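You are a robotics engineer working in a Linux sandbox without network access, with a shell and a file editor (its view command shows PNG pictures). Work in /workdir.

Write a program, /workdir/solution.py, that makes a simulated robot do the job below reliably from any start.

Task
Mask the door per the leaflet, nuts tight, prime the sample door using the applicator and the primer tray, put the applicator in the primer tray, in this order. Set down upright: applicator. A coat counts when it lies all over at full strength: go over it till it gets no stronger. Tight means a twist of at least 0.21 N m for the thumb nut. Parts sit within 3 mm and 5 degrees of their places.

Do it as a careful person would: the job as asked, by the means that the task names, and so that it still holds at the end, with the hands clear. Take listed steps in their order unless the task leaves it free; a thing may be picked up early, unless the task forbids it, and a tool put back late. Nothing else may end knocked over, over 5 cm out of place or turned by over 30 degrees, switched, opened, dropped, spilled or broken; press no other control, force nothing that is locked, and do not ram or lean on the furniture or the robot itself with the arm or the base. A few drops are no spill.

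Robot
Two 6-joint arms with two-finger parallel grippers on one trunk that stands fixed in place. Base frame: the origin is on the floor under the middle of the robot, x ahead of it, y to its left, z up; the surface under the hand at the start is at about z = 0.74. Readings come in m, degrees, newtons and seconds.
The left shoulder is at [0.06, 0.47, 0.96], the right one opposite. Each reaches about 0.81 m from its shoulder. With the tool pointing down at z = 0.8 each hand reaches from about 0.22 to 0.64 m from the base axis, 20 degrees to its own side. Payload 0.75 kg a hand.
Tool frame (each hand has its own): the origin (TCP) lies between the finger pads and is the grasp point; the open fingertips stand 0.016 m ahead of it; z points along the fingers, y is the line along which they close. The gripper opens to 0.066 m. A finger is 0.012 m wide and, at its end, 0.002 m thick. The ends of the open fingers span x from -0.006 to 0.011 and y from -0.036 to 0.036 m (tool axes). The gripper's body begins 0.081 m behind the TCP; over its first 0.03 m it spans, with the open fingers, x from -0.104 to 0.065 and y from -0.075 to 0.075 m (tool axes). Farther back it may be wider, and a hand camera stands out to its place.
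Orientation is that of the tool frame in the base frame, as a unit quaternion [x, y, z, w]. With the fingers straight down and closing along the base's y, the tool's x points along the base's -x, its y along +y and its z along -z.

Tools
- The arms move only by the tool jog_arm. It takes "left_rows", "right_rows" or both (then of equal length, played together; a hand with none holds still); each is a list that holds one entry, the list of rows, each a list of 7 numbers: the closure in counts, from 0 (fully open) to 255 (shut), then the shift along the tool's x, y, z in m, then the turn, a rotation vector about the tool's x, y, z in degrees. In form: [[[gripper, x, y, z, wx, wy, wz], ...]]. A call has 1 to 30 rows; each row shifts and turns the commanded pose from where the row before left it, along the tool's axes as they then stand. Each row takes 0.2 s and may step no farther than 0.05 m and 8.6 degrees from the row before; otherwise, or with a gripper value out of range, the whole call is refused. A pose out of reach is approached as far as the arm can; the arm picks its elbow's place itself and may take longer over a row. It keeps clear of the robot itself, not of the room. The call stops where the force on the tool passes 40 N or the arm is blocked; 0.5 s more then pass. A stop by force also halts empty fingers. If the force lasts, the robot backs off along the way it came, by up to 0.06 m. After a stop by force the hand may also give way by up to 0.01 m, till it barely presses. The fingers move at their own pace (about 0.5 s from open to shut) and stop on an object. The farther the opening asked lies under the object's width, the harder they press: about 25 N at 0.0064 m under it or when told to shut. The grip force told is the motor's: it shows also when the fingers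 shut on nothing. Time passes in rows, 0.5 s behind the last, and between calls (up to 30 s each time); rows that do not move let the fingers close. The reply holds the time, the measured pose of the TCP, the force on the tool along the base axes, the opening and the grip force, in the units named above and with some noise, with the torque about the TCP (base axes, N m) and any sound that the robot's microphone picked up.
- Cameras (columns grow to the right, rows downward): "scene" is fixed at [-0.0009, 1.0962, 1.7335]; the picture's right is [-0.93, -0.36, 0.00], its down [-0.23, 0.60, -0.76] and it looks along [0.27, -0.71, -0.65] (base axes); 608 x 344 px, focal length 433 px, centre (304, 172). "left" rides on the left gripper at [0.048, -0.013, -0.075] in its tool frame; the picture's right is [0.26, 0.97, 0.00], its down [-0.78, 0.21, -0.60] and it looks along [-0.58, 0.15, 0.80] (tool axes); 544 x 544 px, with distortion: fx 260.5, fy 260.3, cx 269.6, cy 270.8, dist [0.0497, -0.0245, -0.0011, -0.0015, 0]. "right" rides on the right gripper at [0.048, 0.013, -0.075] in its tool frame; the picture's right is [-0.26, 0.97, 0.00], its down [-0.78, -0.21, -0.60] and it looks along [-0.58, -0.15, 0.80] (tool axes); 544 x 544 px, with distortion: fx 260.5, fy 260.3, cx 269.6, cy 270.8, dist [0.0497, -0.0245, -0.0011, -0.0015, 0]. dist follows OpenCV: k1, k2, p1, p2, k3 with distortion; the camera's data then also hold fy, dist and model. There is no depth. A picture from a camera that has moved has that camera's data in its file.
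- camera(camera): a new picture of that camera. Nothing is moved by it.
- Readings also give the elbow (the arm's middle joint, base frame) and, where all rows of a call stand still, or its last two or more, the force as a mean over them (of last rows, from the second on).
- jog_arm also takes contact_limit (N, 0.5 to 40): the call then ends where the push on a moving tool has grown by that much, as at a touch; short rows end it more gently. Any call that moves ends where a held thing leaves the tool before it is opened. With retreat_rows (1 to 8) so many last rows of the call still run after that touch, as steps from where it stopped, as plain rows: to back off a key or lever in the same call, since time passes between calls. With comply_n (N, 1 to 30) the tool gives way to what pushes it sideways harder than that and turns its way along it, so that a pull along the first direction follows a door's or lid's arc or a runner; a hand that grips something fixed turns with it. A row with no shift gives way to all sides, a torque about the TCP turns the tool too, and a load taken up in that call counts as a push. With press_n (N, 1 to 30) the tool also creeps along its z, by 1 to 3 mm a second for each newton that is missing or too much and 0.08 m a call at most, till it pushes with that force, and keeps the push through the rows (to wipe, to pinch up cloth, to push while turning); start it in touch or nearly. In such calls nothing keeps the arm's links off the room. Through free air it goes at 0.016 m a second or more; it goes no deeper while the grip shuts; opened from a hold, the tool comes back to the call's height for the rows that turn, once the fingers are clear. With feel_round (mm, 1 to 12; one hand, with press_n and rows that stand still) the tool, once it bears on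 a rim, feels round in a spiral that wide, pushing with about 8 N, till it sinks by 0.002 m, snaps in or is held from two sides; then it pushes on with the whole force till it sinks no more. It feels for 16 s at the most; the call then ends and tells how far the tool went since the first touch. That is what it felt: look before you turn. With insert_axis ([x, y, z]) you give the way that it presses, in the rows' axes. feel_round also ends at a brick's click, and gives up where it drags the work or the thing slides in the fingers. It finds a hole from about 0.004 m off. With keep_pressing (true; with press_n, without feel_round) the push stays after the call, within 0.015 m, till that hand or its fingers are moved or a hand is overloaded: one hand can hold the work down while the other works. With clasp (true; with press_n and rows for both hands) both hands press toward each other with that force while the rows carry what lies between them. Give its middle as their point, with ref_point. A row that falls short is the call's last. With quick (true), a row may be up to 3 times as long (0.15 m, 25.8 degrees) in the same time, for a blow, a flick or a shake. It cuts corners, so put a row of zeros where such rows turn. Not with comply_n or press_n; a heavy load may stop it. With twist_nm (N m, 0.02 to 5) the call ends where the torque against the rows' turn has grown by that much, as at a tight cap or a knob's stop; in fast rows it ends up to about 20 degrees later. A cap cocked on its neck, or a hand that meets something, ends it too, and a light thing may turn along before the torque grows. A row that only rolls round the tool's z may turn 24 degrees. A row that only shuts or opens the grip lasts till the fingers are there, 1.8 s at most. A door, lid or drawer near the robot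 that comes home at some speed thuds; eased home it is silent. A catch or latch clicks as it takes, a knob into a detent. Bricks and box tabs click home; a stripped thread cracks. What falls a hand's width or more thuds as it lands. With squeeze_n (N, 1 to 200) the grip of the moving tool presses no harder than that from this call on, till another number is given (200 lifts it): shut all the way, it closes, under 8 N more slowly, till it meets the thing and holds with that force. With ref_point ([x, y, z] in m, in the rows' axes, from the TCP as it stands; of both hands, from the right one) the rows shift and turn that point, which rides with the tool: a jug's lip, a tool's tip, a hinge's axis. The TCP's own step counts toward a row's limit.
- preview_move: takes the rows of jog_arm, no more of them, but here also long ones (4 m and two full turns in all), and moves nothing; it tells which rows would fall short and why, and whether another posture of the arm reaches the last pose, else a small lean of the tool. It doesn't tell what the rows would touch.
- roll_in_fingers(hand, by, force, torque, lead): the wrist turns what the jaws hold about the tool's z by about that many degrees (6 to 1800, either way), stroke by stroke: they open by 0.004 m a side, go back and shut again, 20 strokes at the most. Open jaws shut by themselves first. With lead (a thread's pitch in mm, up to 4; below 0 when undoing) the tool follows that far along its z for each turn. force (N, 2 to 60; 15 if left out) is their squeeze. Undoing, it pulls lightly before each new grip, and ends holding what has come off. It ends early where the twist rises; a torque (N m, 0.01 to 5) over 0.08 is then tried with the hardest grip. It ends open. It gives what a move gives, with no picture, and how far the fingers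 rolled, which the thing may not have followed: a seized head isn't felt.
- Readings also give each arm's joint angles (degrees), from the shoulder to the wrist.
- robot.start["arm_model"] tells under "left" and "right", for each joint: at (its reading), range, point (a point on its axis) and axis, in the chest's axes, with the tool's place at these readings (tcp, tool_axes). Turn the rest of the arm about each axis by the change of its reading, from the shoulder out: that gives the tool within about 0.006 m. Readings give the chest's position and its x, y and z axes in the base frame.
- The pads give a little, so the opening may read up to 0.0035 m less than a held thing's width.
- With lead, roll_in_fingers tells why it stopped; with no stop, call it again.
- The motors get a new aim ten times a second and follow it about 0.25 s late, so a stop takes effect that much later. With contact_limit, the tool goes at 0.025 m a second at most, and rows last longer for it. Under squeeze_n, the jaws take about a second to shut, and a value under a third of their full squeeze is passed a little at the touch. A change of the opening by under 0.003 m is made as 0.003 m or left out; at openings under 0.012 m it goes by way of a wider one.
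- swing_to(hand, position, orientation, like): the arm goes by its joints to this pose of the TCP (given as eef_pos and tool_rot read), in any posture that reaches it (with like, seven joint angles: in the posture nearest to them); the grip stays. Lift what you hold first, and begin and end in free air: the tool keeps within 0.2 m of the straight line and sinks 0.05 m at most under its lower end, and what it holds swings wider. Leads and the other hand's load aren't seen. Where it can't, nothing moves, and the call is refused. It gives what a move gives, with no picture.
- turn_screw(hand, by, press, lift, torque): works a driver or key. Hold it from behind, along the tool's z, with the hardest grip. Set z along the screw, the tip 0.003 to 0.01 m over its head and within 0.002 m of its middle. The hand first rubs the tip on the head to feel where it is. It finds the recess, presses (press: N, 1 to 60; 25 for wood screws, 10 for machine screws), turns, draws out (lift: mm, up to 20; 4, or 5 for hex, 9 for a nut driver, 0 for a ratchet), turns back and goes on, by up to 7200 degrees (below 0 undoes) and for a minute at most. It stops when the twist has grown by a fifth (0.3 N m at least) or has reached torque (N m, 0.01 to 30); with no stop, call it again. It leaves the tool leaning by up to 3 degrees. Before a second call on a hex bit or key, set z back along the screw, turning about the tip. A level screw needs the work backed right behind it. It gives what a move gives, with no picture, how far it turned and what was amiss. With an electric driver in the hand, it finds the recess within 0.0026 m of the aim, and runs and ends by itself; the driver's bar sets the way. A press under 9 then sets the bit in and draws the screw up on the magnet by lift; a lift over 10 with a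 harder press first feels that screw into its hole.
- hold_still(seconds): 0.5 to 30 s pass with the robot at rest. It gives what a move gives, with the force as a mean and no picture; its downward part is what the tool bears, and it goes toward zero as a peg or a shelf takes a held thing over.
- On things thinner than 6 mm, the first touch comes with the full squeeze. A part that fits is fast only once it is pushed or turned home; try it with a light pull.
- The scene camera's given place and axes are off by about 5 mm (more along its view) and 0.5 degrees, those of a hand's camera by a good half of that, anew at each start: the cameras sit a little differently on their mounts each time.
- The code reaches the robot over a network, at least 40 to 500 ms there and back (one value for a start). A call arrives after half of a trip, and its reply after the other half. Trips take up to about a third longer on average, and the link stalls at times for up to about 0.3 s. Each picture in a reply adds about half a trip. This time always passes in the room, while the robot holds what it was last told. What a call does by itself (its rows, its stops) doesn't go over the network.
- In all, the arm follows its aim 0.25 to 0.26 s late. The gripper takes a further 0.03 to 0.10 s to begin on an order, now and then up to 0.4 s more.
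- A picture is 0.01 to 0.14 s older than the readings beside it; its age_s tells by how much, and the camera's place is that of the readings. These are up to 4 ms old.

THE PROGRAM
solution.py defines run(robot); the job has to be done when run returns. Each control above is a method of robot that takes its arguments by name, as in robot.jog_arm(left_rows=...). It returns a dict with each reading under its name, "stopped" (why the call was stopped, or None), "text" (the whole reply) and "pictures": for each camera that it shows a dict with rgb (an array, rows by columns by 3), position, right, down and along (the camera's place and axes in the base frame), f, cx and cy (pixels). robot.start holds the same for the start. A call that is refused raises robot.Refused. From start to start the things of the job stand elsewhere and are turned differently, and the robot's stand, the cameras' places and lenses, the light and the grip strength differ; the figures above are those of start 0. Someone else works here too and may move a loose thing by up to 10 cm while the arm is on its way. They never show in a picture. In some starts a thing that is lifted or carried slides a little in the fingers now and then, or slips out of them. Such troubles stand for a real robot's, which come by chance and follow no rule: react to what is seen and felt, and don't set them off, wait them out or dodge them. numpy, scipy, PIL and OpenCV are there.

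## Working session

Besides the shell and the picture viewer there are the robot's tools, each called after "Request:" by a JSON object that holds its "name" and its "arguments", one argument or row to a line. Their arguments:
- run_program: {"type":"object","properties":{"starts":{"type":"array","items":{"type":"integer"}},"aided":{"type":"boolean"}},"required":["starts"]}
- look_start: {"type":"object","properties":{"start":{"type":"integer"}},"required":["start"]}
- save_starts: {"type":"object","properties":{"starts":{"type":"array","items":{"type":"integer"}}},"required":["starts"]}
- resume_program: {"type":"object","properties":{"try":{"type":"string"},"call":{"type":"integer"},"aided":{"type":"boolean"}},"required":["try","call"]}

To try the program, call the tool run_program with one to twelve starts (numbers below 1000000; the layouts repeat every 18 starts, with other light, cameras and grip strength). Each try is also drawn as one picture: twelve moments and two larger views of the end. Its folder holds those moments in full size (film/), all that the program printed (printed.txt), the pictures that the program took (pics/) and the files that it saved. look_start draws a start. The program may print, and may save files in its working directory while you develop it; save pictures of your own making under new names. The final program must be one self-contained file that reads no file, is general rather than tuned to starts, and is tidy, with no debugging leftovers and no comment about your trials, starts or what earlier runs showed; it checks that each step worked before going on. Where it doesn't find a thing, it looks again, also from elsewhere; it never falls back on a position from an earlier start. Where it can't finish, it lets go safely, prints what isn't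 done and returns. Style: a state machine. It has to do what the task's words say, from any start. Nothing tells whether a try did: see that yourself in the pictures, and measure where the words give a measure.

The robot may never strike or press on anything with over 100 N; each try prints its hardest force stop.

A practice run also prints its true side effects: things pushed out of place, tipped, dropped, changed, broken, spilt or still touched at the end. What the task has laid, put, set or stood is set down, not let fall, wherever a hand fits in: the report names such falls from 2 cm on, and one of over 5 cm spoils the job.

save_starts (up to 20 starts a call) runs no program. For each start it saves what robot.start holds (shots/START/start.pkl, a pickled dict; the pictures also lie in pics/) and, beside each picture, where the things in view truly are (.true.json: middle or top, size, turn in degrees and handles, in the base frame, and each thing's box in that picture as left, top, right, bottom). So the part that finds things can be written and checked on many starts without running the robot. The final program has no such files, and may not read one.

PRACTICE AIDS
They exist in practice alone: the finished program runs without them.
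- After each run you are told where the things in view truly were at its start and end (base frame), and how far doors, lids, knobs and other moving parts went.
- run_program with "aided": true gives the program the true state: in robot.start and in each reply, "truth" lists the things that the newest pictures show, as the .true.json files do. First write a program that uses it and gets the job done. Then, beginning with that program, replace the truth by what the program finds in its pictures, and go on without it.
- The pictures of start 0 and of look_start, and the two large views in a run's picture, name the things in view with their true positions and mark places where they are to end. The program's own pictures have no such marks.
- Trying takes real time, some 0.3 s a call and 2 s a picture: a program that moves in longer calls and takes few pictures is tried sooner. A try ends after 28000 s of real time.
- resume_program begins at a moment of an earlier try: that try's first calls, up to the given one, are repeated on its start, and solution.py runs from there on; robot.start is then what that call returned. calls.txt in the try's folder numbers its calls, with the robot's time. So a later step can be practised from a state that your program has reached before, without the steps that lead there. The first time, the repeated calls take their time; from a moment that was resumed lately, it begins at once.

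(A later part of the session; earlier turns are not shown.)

```bash
cd /workdir; ls -R runs | head -80; cut -c1-300 runs/002_start2/printed.txt | head -70; cat runs/002_start2/calls.txt | cut -c1-200 | head -12
```

```text
runs:
002_start2

runs/002_start2:
calls.txt
film
film.png
log.pkl
pics
printed.txt
solution.py

runs/002_start2/film:
00_0s.png
01_7s.png
02_7s.png
03_12s.png
04_19s.png
05_19s.png
06_25s.png
07_25s.png
08_30s.png
09_30s.png
10_30s.png
11_31s.png

runs/002_start2/pics:
000_left.json
000_left.png
000_right.json
000_right.png
000_scene.json
000_scene.png
002_left.json
002_left.png
004_left.json
004_left.png
007_left.json
007_left.png
009_left.json
009_left.png
011_left.json
011_left.png
014_left.json
014_left.png
016_left.json
016_left.png
019_left.json
019_left.png
021_left.json
021_left.png
023_left.json
023_left.png
026_right.json
026_right.png
028_right.json
028_right.png
030_right.json
030_right.png
033_scene.json
033_scene.png
['Refused', 'start']
go left [0.4 0.2 1. ] err [ -1.6   0.3 -10.2] [ 0.92  0.92 -0.11] None [] 1.02
time_s: 1.2
left_eef_pos: [0.3984, 0.2003, 0.9898]
left_tool_rot: [0.001, 1.0, 0.008, -0.008]
left_contact_force: [-2.6, 0.6, -5.9]
left_ft_torque: [-0.03, -0.18, 0.02]
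left_width: 0.0659
left_grip_force: 0.1
left_joint angles: [38.6, 16.1, 0.0, 82.0, -0.1, 83.2, 38.5]
left_elbow: [0.17, 0.3829, 1.2318]
right_eef_pos: [0.3691, -0.1964, 1.032]
right_tool_rot: [-0.001, 1.0, -0.003, -0.004]
right_contact_force: [-1.7, -3.3, -2.9]
right_ft_torque: [0.39, -0.26, -0.02]
right_width: 0.0659
right_grip_force: 0.0
right_joint angles: [41.5, 11.0, 0.0, 81.2, 0.1, 88.5, 41.4]
right_elbow: [0.1471, -0.3931, 1.243]
left joints allow a turn about the tool's z of: [210.0, -130.0]
chest position: [-0.0001, -0.0002, 0.9601]
chest axes: [[1.0, 0.0, 0.0], [0.0, 1.0, 0.0], [0.0, 0.0, 1.0]]
cam left 1.03 dict_keys(['stopped', 'text', 'taken', 'truth', 'pictures'])
taken
go left [0.5  0.15 0.95] err [-3.3  2.3  3.6] [-0.03  0.67  0.34] None [] 1.57
cam left 1.04 dict_keys(['stopped', 'text', 'taken', 'truth', 'pictures'])
go left [0.45 0.15 0.95] err [ 7.  -6.8 -1.1] [-1.69 -4.23  0.33] None [] 2.29
cam left 1.33 dict_keys(['stopped', 'text', 'taken', 'truth', 'pictures'])
go left [0.36 0.13 0.88] err [  5.7   1.1 -15.2] [ 0.75 -1.51 -0.32] None [] 1.33
cam left 1.08 dict_keys(['stopped', 'text', 'taken', 'truth', 'pictures'])
go left [0.33 0.2  0.83] err [  5.    2.4 -11.4] [ 0.5  -1.43  0.16] None [] 1.83
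cam left 1.13 dict_keys(['stopped', 'text', 'taken', 'truth', 'pictures'])
go left [0.38 0.33 0.9 ] err [ 2.6 -0.1  0.3] [-0.93 -3.04 -0.82] None [] 2.09
cam left 1.04 dict_keys(['stopped', 'text', 'taken', 'truth', 'pictures'])
go left [0.36 0.43 0.9 ] err [ 4.1 -2.9 -8.2] [-1.11 -1.18 -0.18] None [] 1.26
cam left 1.29 dict_keys(['stopped', 'text', 'taken', 'truth', 'pictures'])
go left [0.3  0.4  0.82] err [ 8.8 -0.7 -5. ] [-0.59 -1.9   0.71] None [] 1.85
cam left 1.28 dict_keys(['stopped', 'text', 'taken', 'truth', 'pictures'])
go left [0.3  0.4  0.95] err [  0.7   2.6 -10. ] [-0.46 -1.83 -0.34] None [] 1.46
cam left 1.26 dict_keys(['stopped', 'text', 'taken', 'truth', 'pictures'])
go left [0.3  0.4  0.95] err [ 1.1  2.2 -7.8] [-0.46 -1.72 -0.34] None [] 0.96
cam left 1.0 dict_keys(['stopped', 'text', 'taken', 'truth', 'pictures'])
go right [ 0.4  -0.17  0.9 ] err [ 0.8 -1.8  4.9] [-0.14 -0.45 -0.08] None [] 1.47
cam right 1.22 dict_keys(['stopped', 'text', 'taken', 'truth', 'pictures'])
go right [ 0.3  -0.28  0.83] err [ 3.  -0.9 -2.7] [-0.64  0.94 -0.52] None [] 1.49
cam right 1.05 dict_keys(['stopped', 'text', 'taken', 'truth', 'pictures'])
go right [ 0.24 -0.22  0.86] err [ 2.4 -4.4 -7. ] [-1.15  0.32 -0.54] None [] 1.53
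cam right 1.05 dict_keys(['stopped', 'text', 'taken', 'truth', 'pictures'])
{'stopped': None, 'text': 'right hand would fall short: row 1 (row 1: the arm is stretched; short by 0.089 m and 0.0 degrees; no clear posture reaches the last pose from here)', 'right hand would fall short': 'row 1 (row 1: the arm is stretched; short by 0.089 m and 0.0 degrees; no clear posture rea
cam scene 0.94 dict_keys(['stopped', 'text', 'taken', 'truth', 'pictures'])
1 1.2 s jog_arm
2 1.4 s camera
3 3.3 s jog_arm
4 3.6 s camera
5 6.5 s jog_arm
6 6.8 s camera
7 8.6 s jog_arm
8 8.8 s camera
9 11.3 s jog_arm
10 11.6 s camera
11 14.0 s jog_arm
12 14.3 s camera
```

View /workdir/runs/002_start2/film.png

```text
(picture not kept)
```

```bash
cd /workdir; cat > mont.py <<'EOF'
import sys, cv2, numpy as np, glob, os
def mont(files, out, cols=3, scale=1.0, flip=True):
    ims=[]
    for f in files:
        im=cv2.imread(f) if isinstance(f,str) else f
        if flip and im.shape[0]==im.shape[1]: im=im[::-1,::-1].copy()
        if scale!=1: im=cv2.resize(im,None,fx=scale,fy=scale,interpolation=cv2.INTER_CUBIC if scale>1 else cv2.INTER_AREA)
        if isinstance(f,str): cv2.putText(im,os.path.basename(f),(5,20),0,0.6,(0,0,255),2)
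        ims.append(im)
    H=max(i.shape[0] for i in ims); W=max(i.shape[1] for i in ims)
    rows=(len(ims)+cols-1)//cols
    o=np.zeros((rows*H,cols*W,3),np.uint8)
    for k,im in enumerate(ims):
        o[k//cols*H:k//cols*H+im.shape[0],k%cols*W:k%cols*W+im.shape[1]]=im
    cv2.imwrite(out,o)
if __name__=='__main__':
    out,cols,scale=sys.argv[1],int(sys.argv[2]),float(sys.argv[3])
    mont(sys.argv[4:],out,cols,scale)
EOF
P=runs/002_start2/pics; python3 mont.py view/a.png 2 1.6 $P/004_left.png $P/007_left.png $P/009_left.png $P/011_left.png; python3 mont.py view/b.png 3 1.1 $P/014_left.png $P/016_left.png $P/019_left.png $P/021_left.png $P/023_left.png $P/026_right.png $P/028_right.png $P/030_right.png
```

```text
(no output)
```

View /workdir/view/a.png

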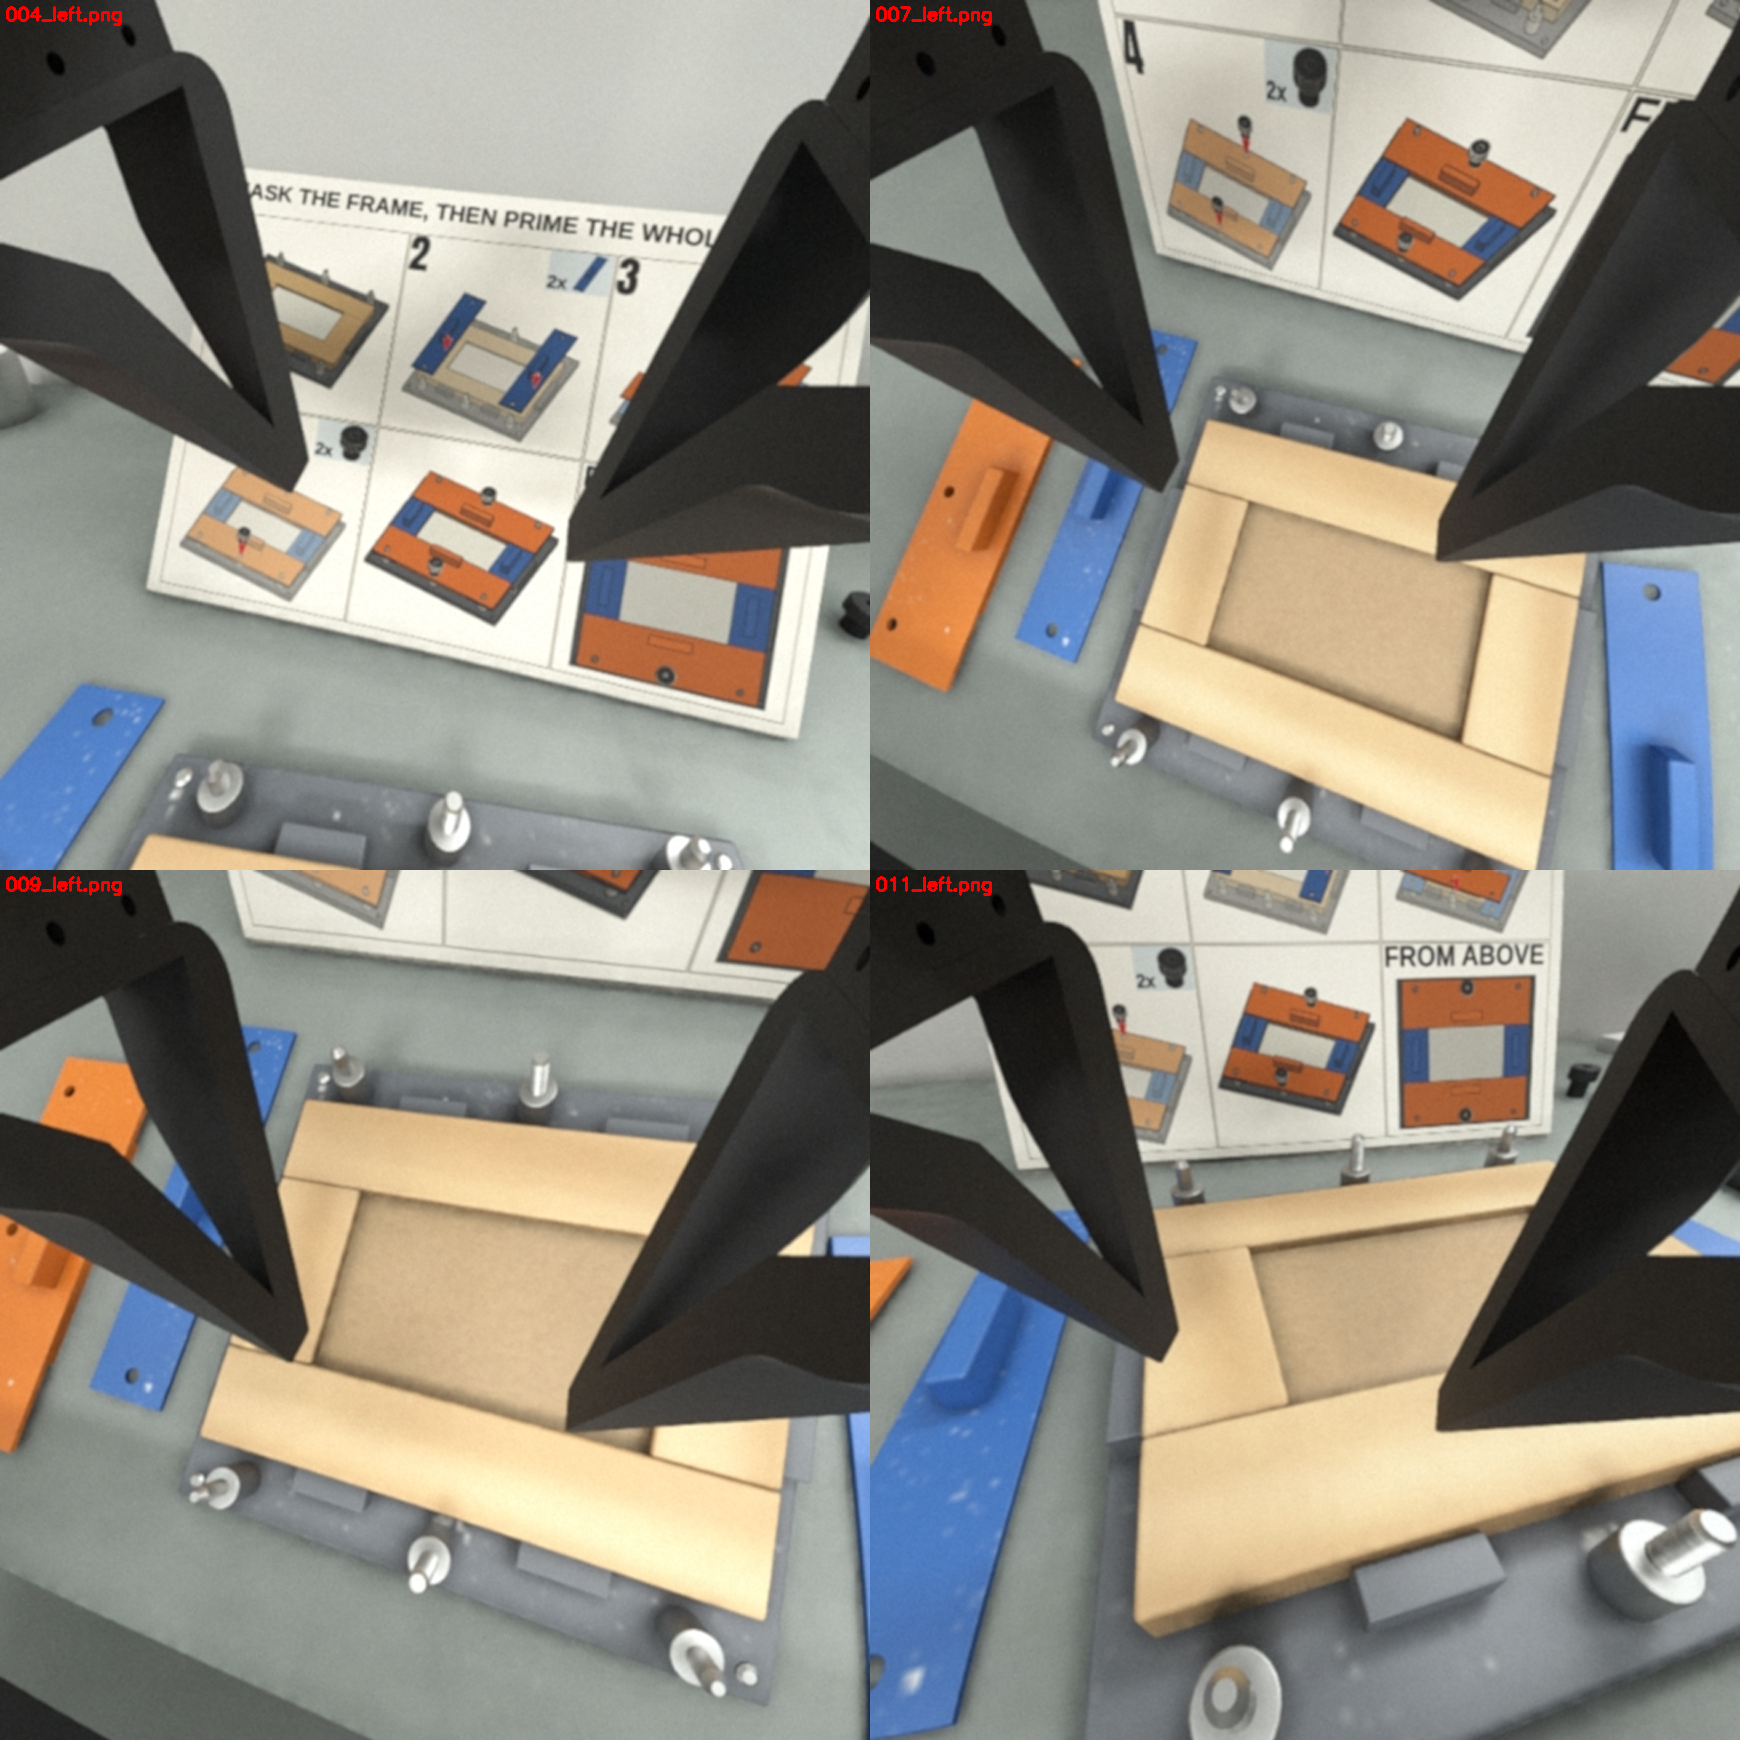

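View /workdir/view/b.png

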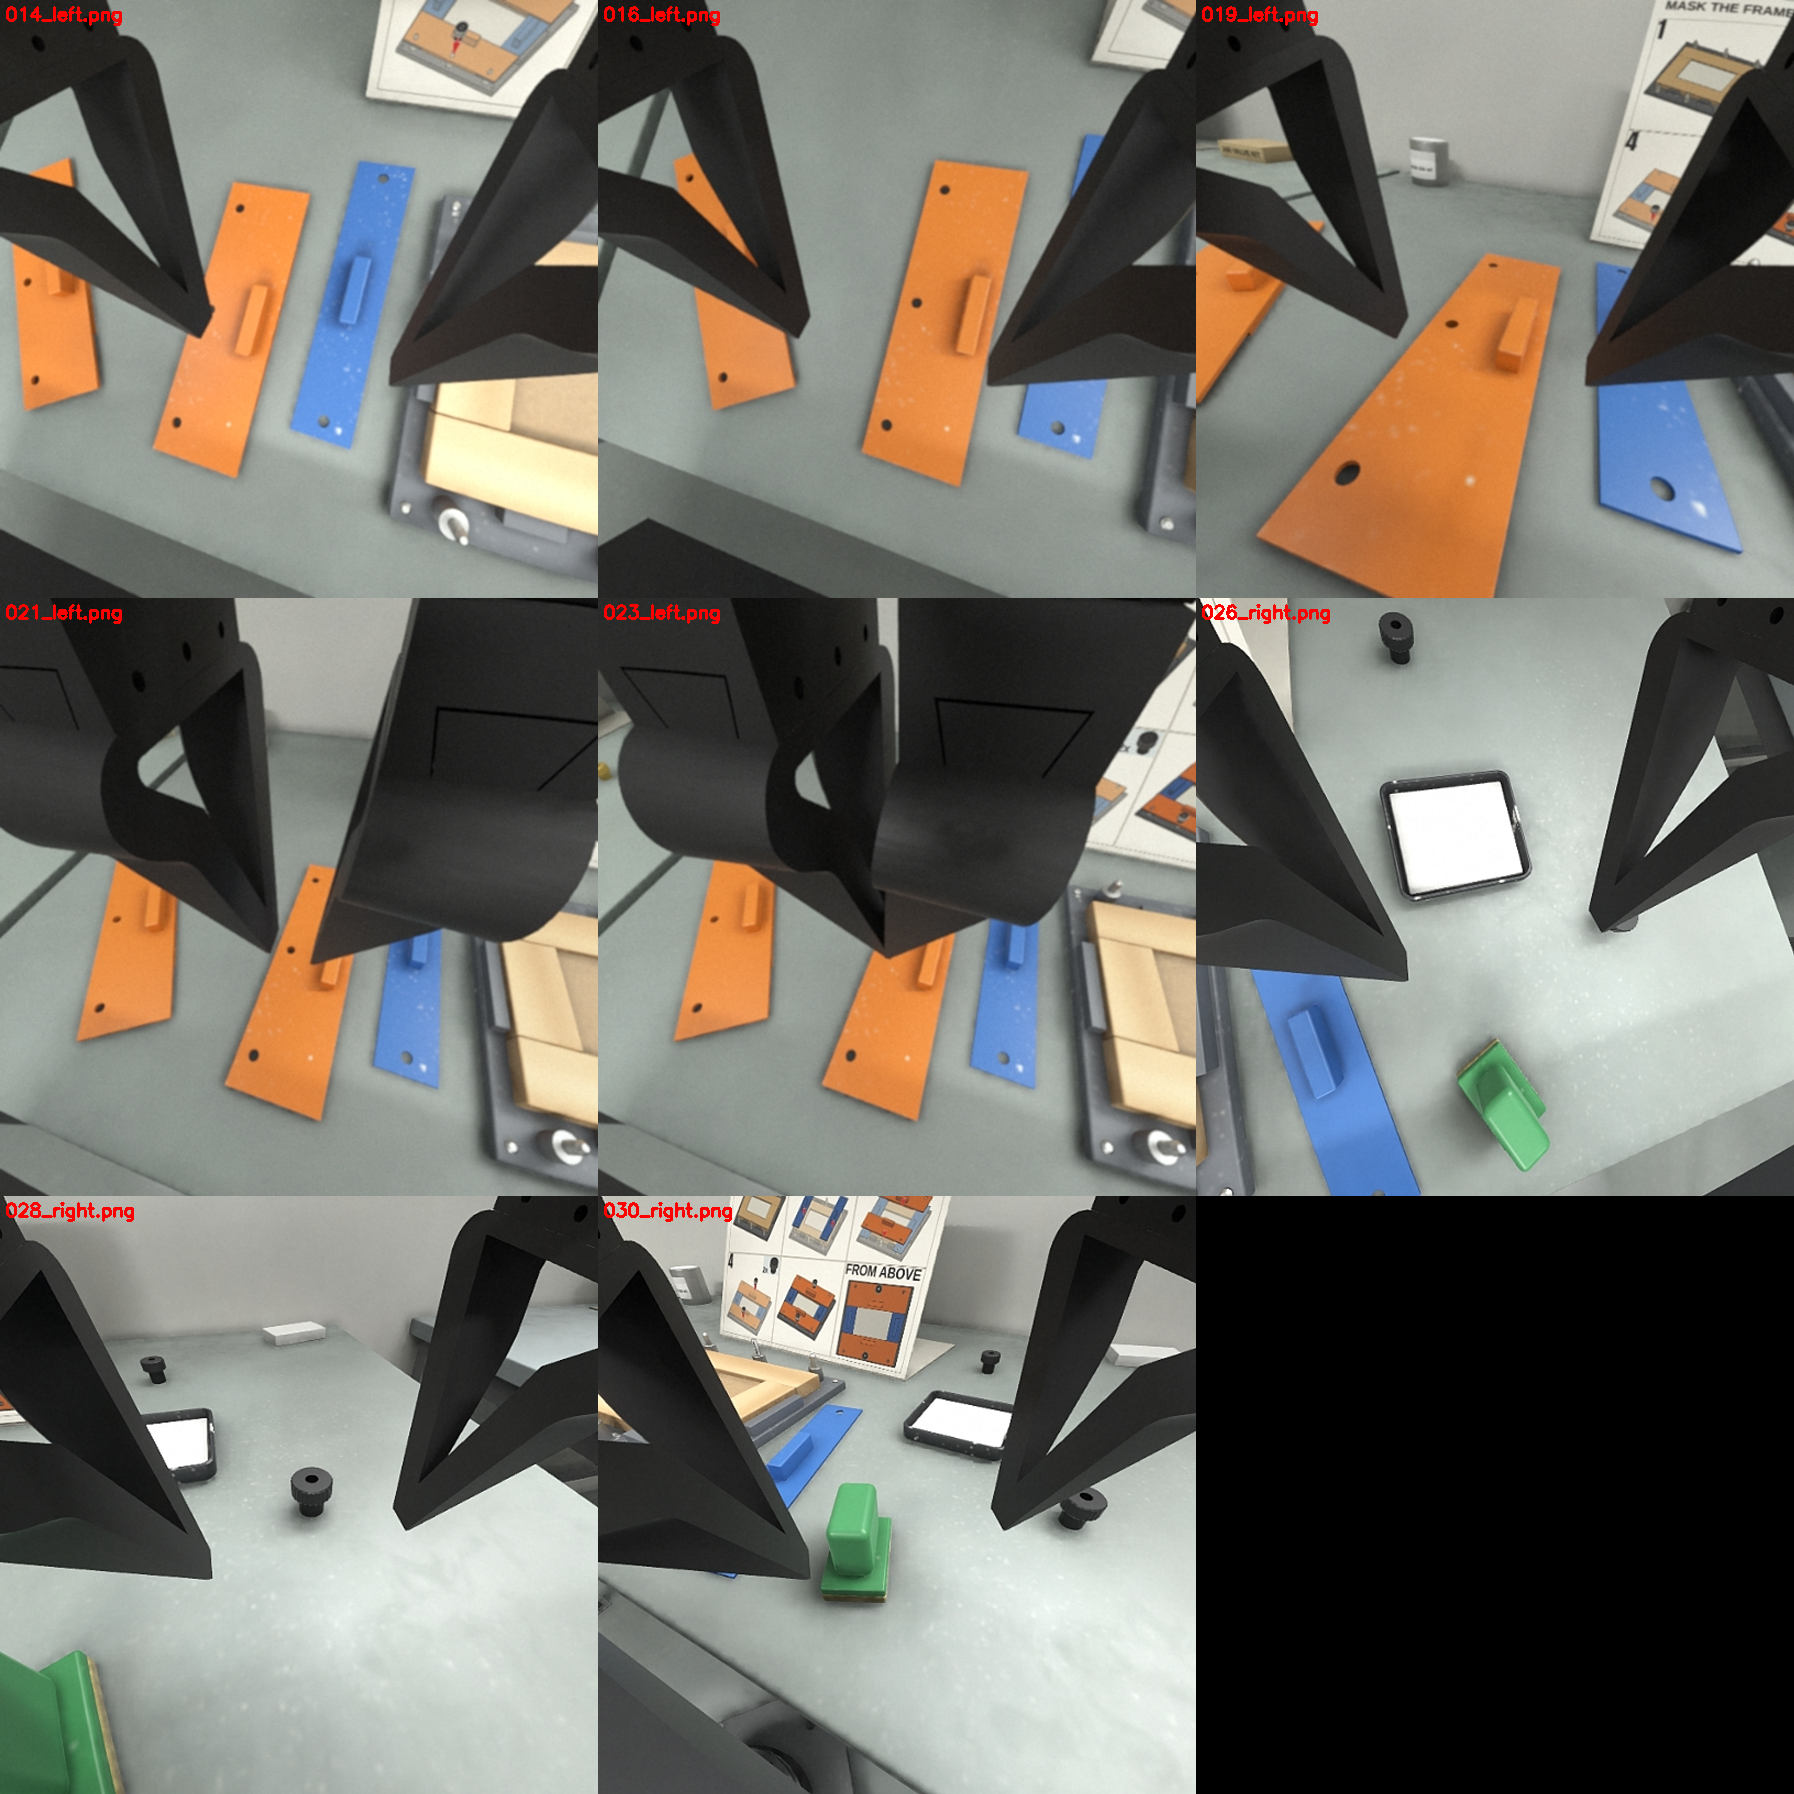

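```bash
cd /workdir; mkdir -p dev; cat > dev/base.py <<'EOF'
import numpy as np, cv2, json, pickle
from scipy.spatial.transform import Rotation as Rot
from scipy.optimize import least_squares
np.set_printoptions(precision=4, suppress=True, linewidth=160)
def T_(R=None,p=None):
    T=np.eye(4)
    if R is not None: T[:3,:3]=R
    if p is not None: T[:3,3]=p
    return T
def inv(T): return T_(T[:3,:3].T,-T[:3,:3].T@T[:3,3])
def ap(T,P): return np.asarray(P)@T[:3,:3].T+T[:3,3]
def ex(v): return T_(Rot.from_rotvec(v[3:]).as_matrix(),v[:3])
def lg(T): return np.r_[T[:3,3],Rot.from_matrix(T[:3,:3]).as_rotvec()]
def rz(a): return Rot.from_euler('z',a,degrees=True).as_matrix()
class View:
    def __init__(s,pic):
        s.rgb=pic['rgb']; 
        R=np.c_[pic['right'],pic['down'],pic['along']]
        u,_,vt=np.linalg.svd(R); s.T=T_(u@vt,pic['position'])
        s.f=np.array([pic['f'],pic.get('fy',pic['f'])]); s.c=np.array([pic['cx'],pic['cy']])
        s.dist=np.array(pic.get('dist',np.zeros(5)),float)
        s.K=np.array([[s.f[0],0,s.c[0]],[0,s.f[1],s.c[1]],[0,0,1]])
    def pix(s,P):
        P=np.atleast_2d(P); x=P[:,0]/P[:,2]; y=P[:,1]/P[:,2]; r=x*x+y*y; k1,k2,p1,p2,k3=s.dist
        g=1+r*(k1+r*(k2+r*k3))
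        return np.c_[x*g+2*p1*x*y+p2*(r+2*x*x), y*g+p1*(r+2*y*y)+2*p2*x*y]*s.f+s.c
    def proj(s,P,T=None): return s.pix(ap(inv(s.T if T is None else T),P))
    def rays(s,uv):
        x=cv2.undistortPointsIter(np.asarray(uv,float).reshape(-1,1,2),s.K,s.dist,None,None,(3,20,1e-9)).reshape(-1,2)
        return np.c_[x,np.ones(len(x))]
    def onplane(s,uv,z,T=None):
        T=s.T if T is None else T
        d=s.rays(uv)@T[:3,:3].T
        return T[:3,3]+d*((z-T[2,3])/d[:,2])[:,None]
def load(f):
    d=json.load(open(f[:-4]+'.json')); d['rgb']=cv2.imread(f)[:,:,::-1].copy(); return View(d)
def ortho(v,T,x0,x1,y0,y1,z,res=0.00025):
    X,Y=np.meshgrid(np.arange(x1,x0,-res),np.arange(y1,y0,-res),indexing='ij')
    uv=v.proj(np.c_[X.ravel(),Y.ravel(),np.full(X.size,z)],T).astype(np.float32)
    return cv2.remap(v.rgb,uv[:,0].reshape(X.shape),uv[:,1].reshape(X.shape),cv2.INTER_CUBIC)
EOF
cat > dev/m1.py <<'EOF'
from base import *
import sys
for n in ['002','007','009','011','004']:
    v=load(f'../runs/002_start2/pics/{n}_left.png')
    im=cv2.resize(v.rgb[:,:,::-1],None,fx=1,fy=1).copy()
    P=np.array([[.395+a*.09,.13+b*.12,.77] for a,b in((1,1),(1,-1),(-1,-1),(-1,1))])
    uv=v.proj(P); print(n,uv)
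    cv2.polylines(im,[uv.astype(np.int32)],True,(0,0,255))
    cv2.imwrite(f'../view/t{n}.png',im)
EOF
cd dev; python3 m1.py; cd ..; python3 mont.py view/a.png 3 1 view/t002.png view/t007.png view/t009.png
```

```text
002 [[287.6436 226.3465]
 [ 74.5002 175.3929]
 [ 44.0928 -63.7297]
 [350.321   36.2738]]
007 [[346.941  281.0531]
 [114.1014 228.0432]
 [141.2519  14.2676]
 [402.7116 100.5782]]
009 [[361.3501 417.1405]
 [ 36.1558 380.4934]
 [ 69.5268  98.3703]
 [425.4515 199.0683]]
011 [[375.064  330.8113]
 [130.3739 356.8928]
 [-80.9382 217.2189]
 [385.2263  76.2456]]
004 [[      456.1153        25.8793]
 [       84.1044       -22.1831]
 [ 14290137.2531  36789442.9562]
 [-11266919.4155  20907937.4174]]
```

View /workdir/view/a.png

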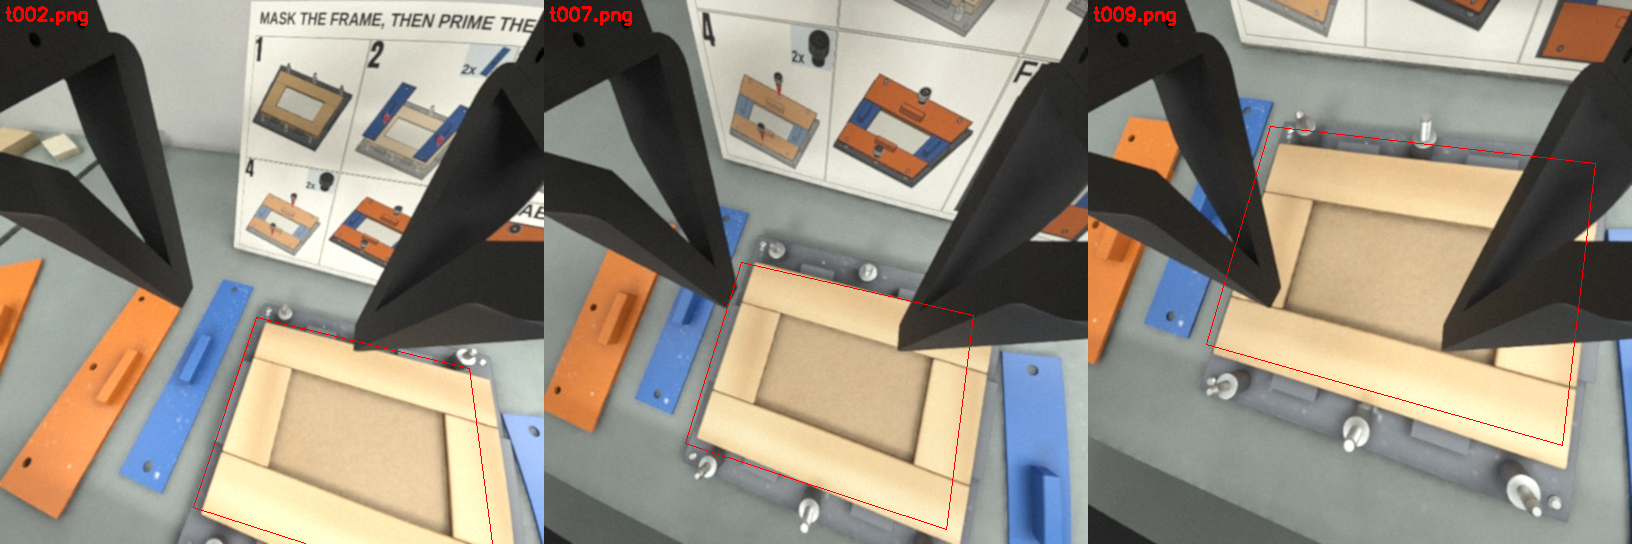

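```bash
cd /workdir; python3 mont.py view/a.png 6 0.55 $(for i in $(seq 0 17); do echo shots/$i/pics/000_left.png; done); python3 mont.py view/b.png 6 0.55 $(for i in $(seq 0 17); do echo shots/$i/pics/000_right.png; done); python3 -c "
import cv2,numpy as np
cv2.imwrite('view/a.png',np.vstack([cv2.imread('view/a.png'),cv2.imread('view/b.png')]))"
```

```text
(no output)
```

View /workdir/view/a.png

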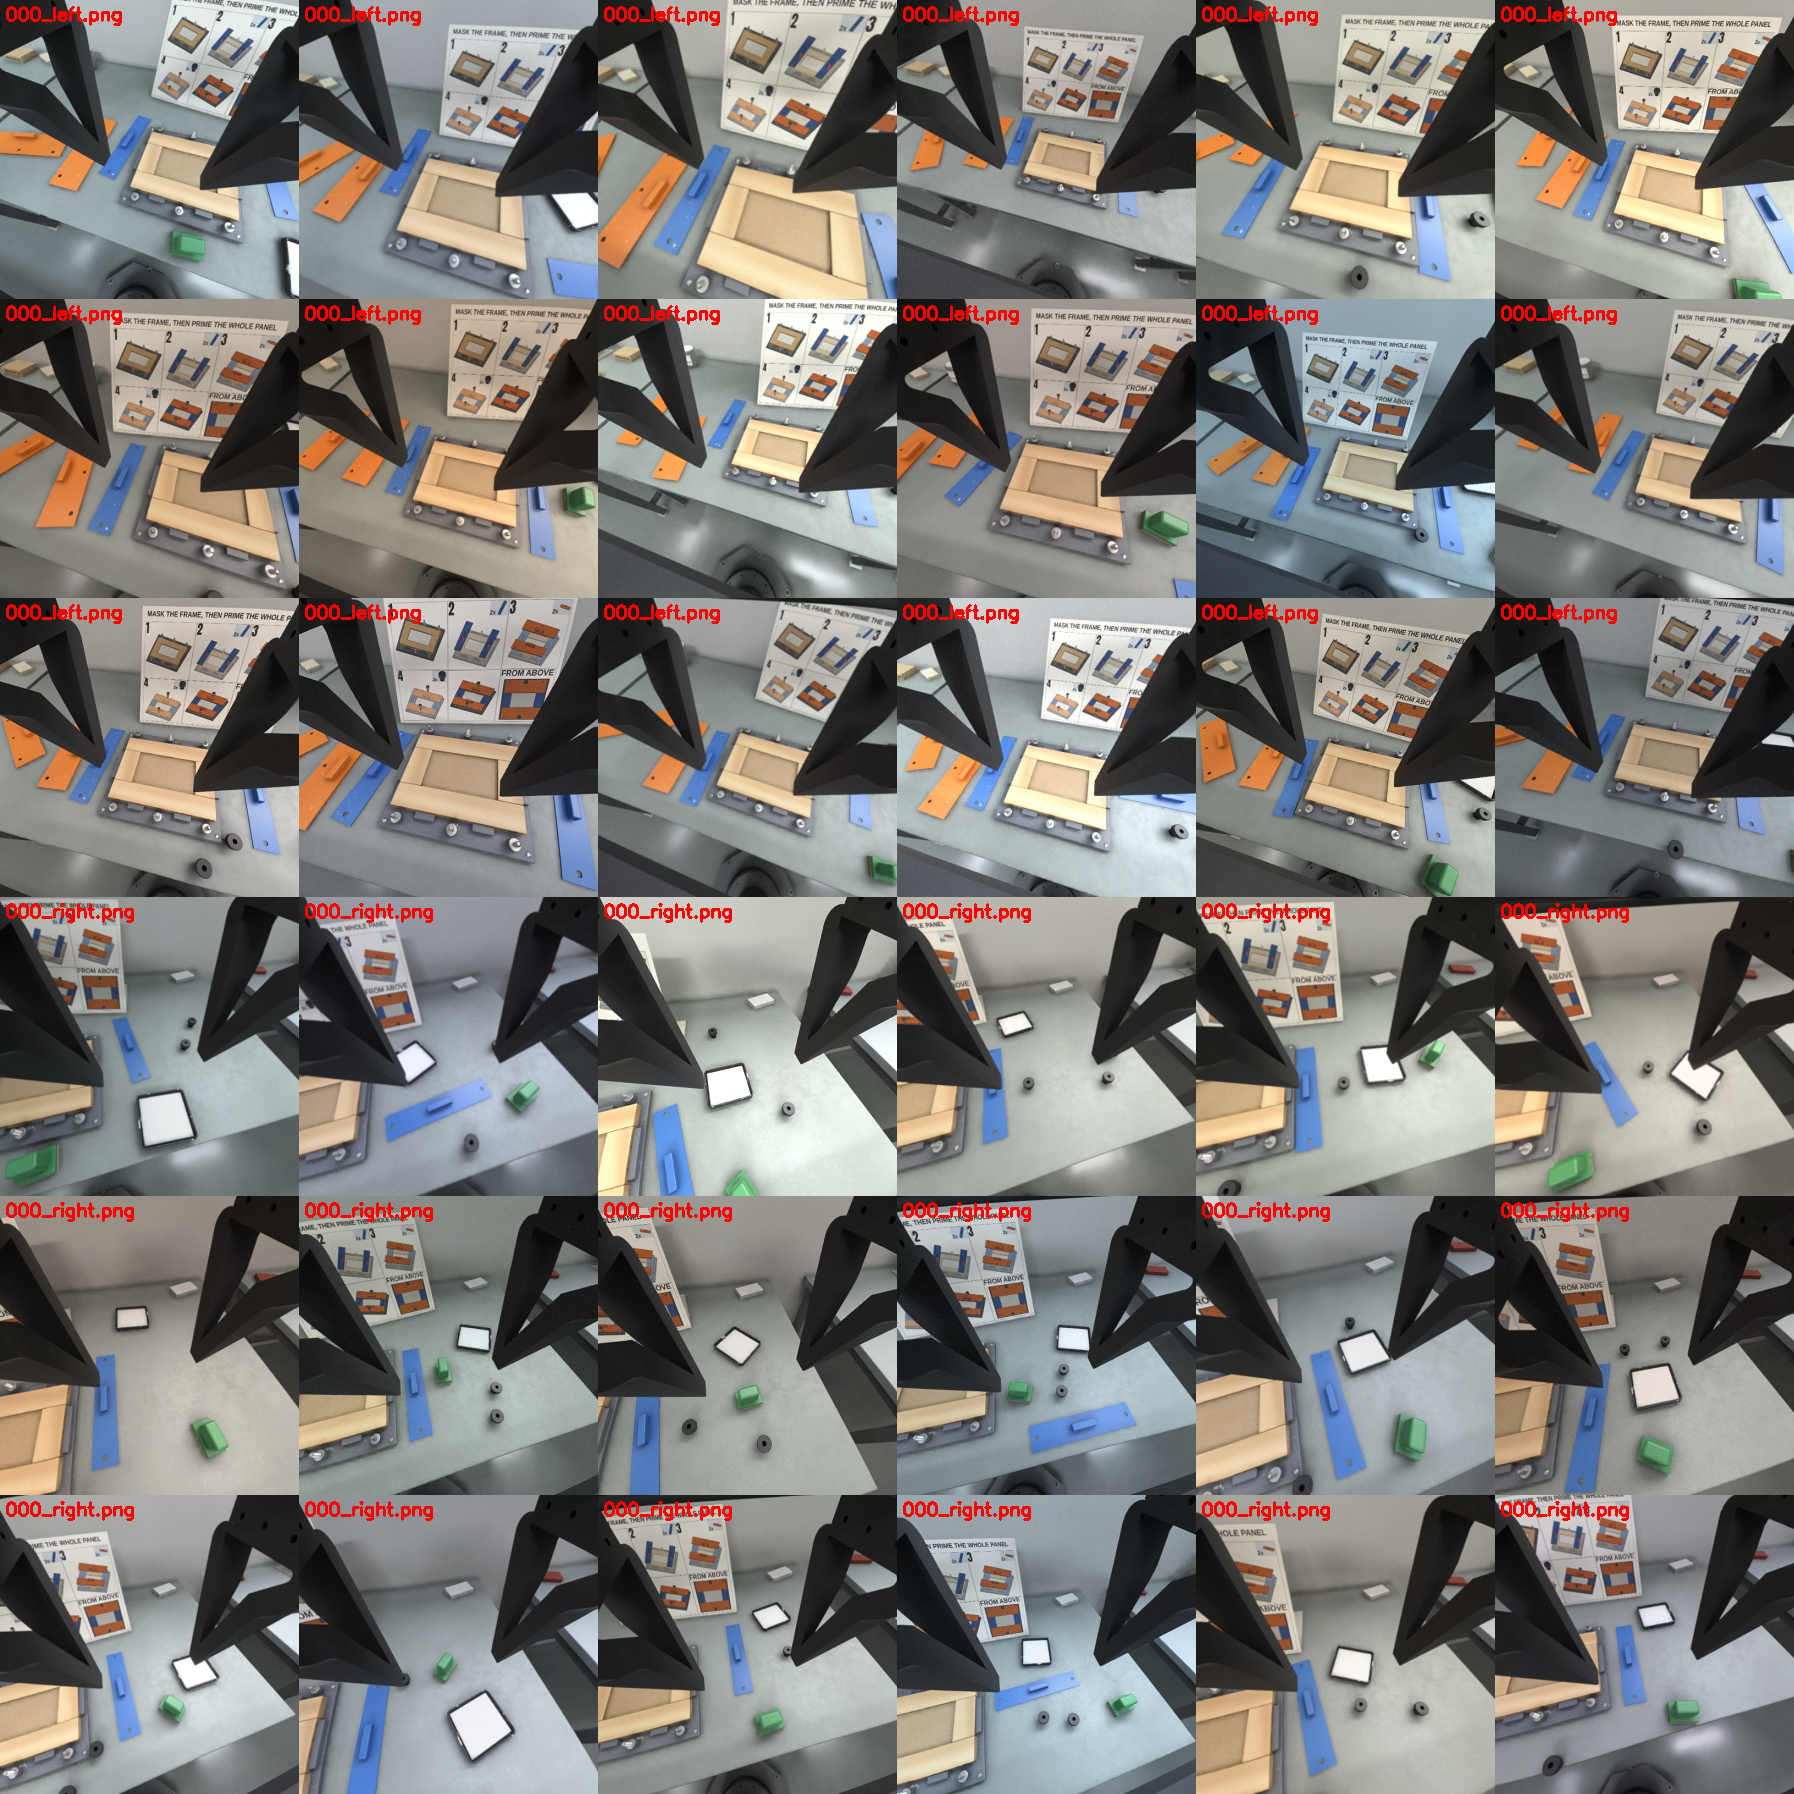

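```bash
cd /workdir/dev; cat > m2.py <<'EOF'
from base import *
def chroma(rgb):
    a=np.log(cv2.GaussianBlur(rgb.astype(np.float32),(0,0),1.0)+8)
    return a[...,0]-a[...,1], a[...,2]-a[...,1], a.mean(2)
def cast(rgb):
    u,v,l=chroma(rgb); m=(l>np.log(70))&(l<np.log(235))
    u,v=u[m],v[m]; c=np.array([np.median(u),np.median(v)])
    for _ in range(3):
        k=np.hypot(u-c[0],v-c[1])<0.1; c=np.array([np.median(u[k]),np.median(v[k])])
    return c
H=np.zeros((600,600))
for i in range(18):
    s=pickle.load(open(f'../shots/{i}/start.pkl','rb'))
    out=[]
    for c in ('left','right','scene'):
        rgb=s['pictures'][c]['rgb']; k=cast(rgb); out.append(k)
        u,v,l=chroma(rgb); m=l>np.log(60)
        if c!='scene': H+=np.histogram2d((v-k[1])[m],(u-k[0])[m],bins=600,range=[[-1.2,1.2],[-1.2,1.2]])[0]
    p=s['pictures']['left']
    print(i,*out, p['f'],p['fy'],p['cx'],p['cy'],p['dist'])
H=np.log1p(H); im=cv2.applyColorMap((H/H.max()*255).astype(np.uint8),cv2.COLORMAP_TURBO)
im=cv2.resize(im,None,fx=2,fy=2)
for t in np.arange(-1,1.01,0.2):
    k=int((t+1.2)/2.4*1200); cv2.line(im,(k,0),(k,1200),(90,90,90)); cv2.line(im,(0,k),(1200,k),(90,90,90)); cv2.putText(im,'%.1f'%t,(k,15),0,.5,(255,255,255)); cv2.putText(im,'%.1f'%t,(0,k),0,.5,(255,255,255))
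cv2.imwrite('../view/a.png',im)
EOF
python3 m2.py
```

```text
0 [-0.0884  0.0174] [-0.066   0.0026] [-0.0438 -0.0027] 260.5 260.3 269.6 270.8 [ 0.0497 -0.0245 -0.0011 -0.0015  0.    ]
1 [-0.0621  0.0289] [-0.052  0.057] [-0.0034 -0.0029] 260.5 260.3 269.6 270.8 [ 0.0497 -0.0245 -0.0011 -0.0015  0.    ]
2 [-0.0108 -0.0469] [-0.0314 -0.0368] [-0.0194 -0.0298] 260.5 260.3 269.6 270.8 [ 0.0497 -0.0245 -0.0011 -0.0015  0.    ]
3 [-0.0199 -0.0149] [-0.022  -0.0429] [ 0.0334 -0.0491] 260.5 260.3 269.6 270.8 [ 0.0497 -0.0245 -0.0011 -0.0015  0.    ]
4 [-0.0325 -0.0563] [-0.0216 -0.0573] [-0.0094 -0.0439] 260.5 260.3 269.6 270.8 [ 0.0497 -0.0245 -0.0011 -0.0015  0.    ]
5 [-0.0159 -0.0548] [ 0.018  -0.0685] [ 0.0688 -0.0902] 260.5 260.3 269.6 270.8 [ 0.0497 -0.0245 -0.0011 -0.0015  0.    ]
6 [ 0.0239 -0.0613] [ 0.0198 -0.0567] [ 0.0095 -0.0414] 260.5 260.3 269.6 270.8 [ 0.0497 -0.0245 -0.0011 -0.0015  0.    ]
7 [ 0.053  -0.1039] [-0.0599 -0.0313] [ 0.1517 -0.1657] 260.5 260.3 269.6 270.8 [ 0.0497 -0.0245 -0.0011 -0.0015  0.    ]
8 [-0.0484 -0.0211] [-0.0188 -0.0372] [-0.0156 -0.0205] 260.5 260.3 269.6 270.8 [ 0.0497 -0.0245 -0.0011 -0.0015  0.    ]
9 [ 0.0116 -0.0289] [-0.0877  0.0306] [-0.0211  0.0017] 260.5 260.3 269.6 270.8 [ 0.0497 -0.0245 -0.0011 -0.0015  0.    ]
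10 [-0.1468  0.0737] [-0.0482  0.0149] [0.0026 0.0063] 260.5 260.3 269.6 270.8 [ 0.0497 -0.0245 -0.0011 -0.0015  0.    ]
11 [-0.0368 -0.025 ] [-0.0009 -0.035 ] [-0.037   0.0088] 260.5 260.3 269.6 270.8 [ 0.0497 -0.0245 -0.0011 -0.0015  0.    ]
12 [ 0.0018 -0.0284] [-0.0332 -0.0002] [ 0.0368 -0.0126] 260.5 260.3 269.6 270.8 [ 0.0497 -0.0245 -0.0011 -0.0015  0.    ]
13 [-0.0232  0.0093] [-0.0447  0.0217] [-0.1012  0.0639] 260.5 260.3 269.6 270.8 [ 0.0497 -0.0245 -0.0011 -0.0015  0.    ]
14 [-0.0409 -0.0079] [-0.0334 -0.0231] [-0.0312 -0.0081] 260.5 260.3 269.6 270.8 [ 0.0497 -0.0245 -0.0011 -0.0015  0.    ]
15 [-0.0484  0.0091] [-0.0964  0.0432] [-0.0274  0.0271] 260.5 260.3 269.6 270.8 [ 0.0497 -0.0245 -0.0011 -0.0015  0.    ]
16 [-0.0134 -0.0446] [-0.0094 -0.0474] [ 0.0058 -0.0385] 260.5 260.3 269.6 270.8 [ 0.0497 -0.0245 -0.0011 -0.0015  0.    ]
17 [-0.0578  0.0187] [-0.0282  0.0347] [-0.0447  0.0285] 260.5 260.3 269.6 270.8 [ 0.0497 -0.0245 -0.0011 -0.0015  0.    ]
```

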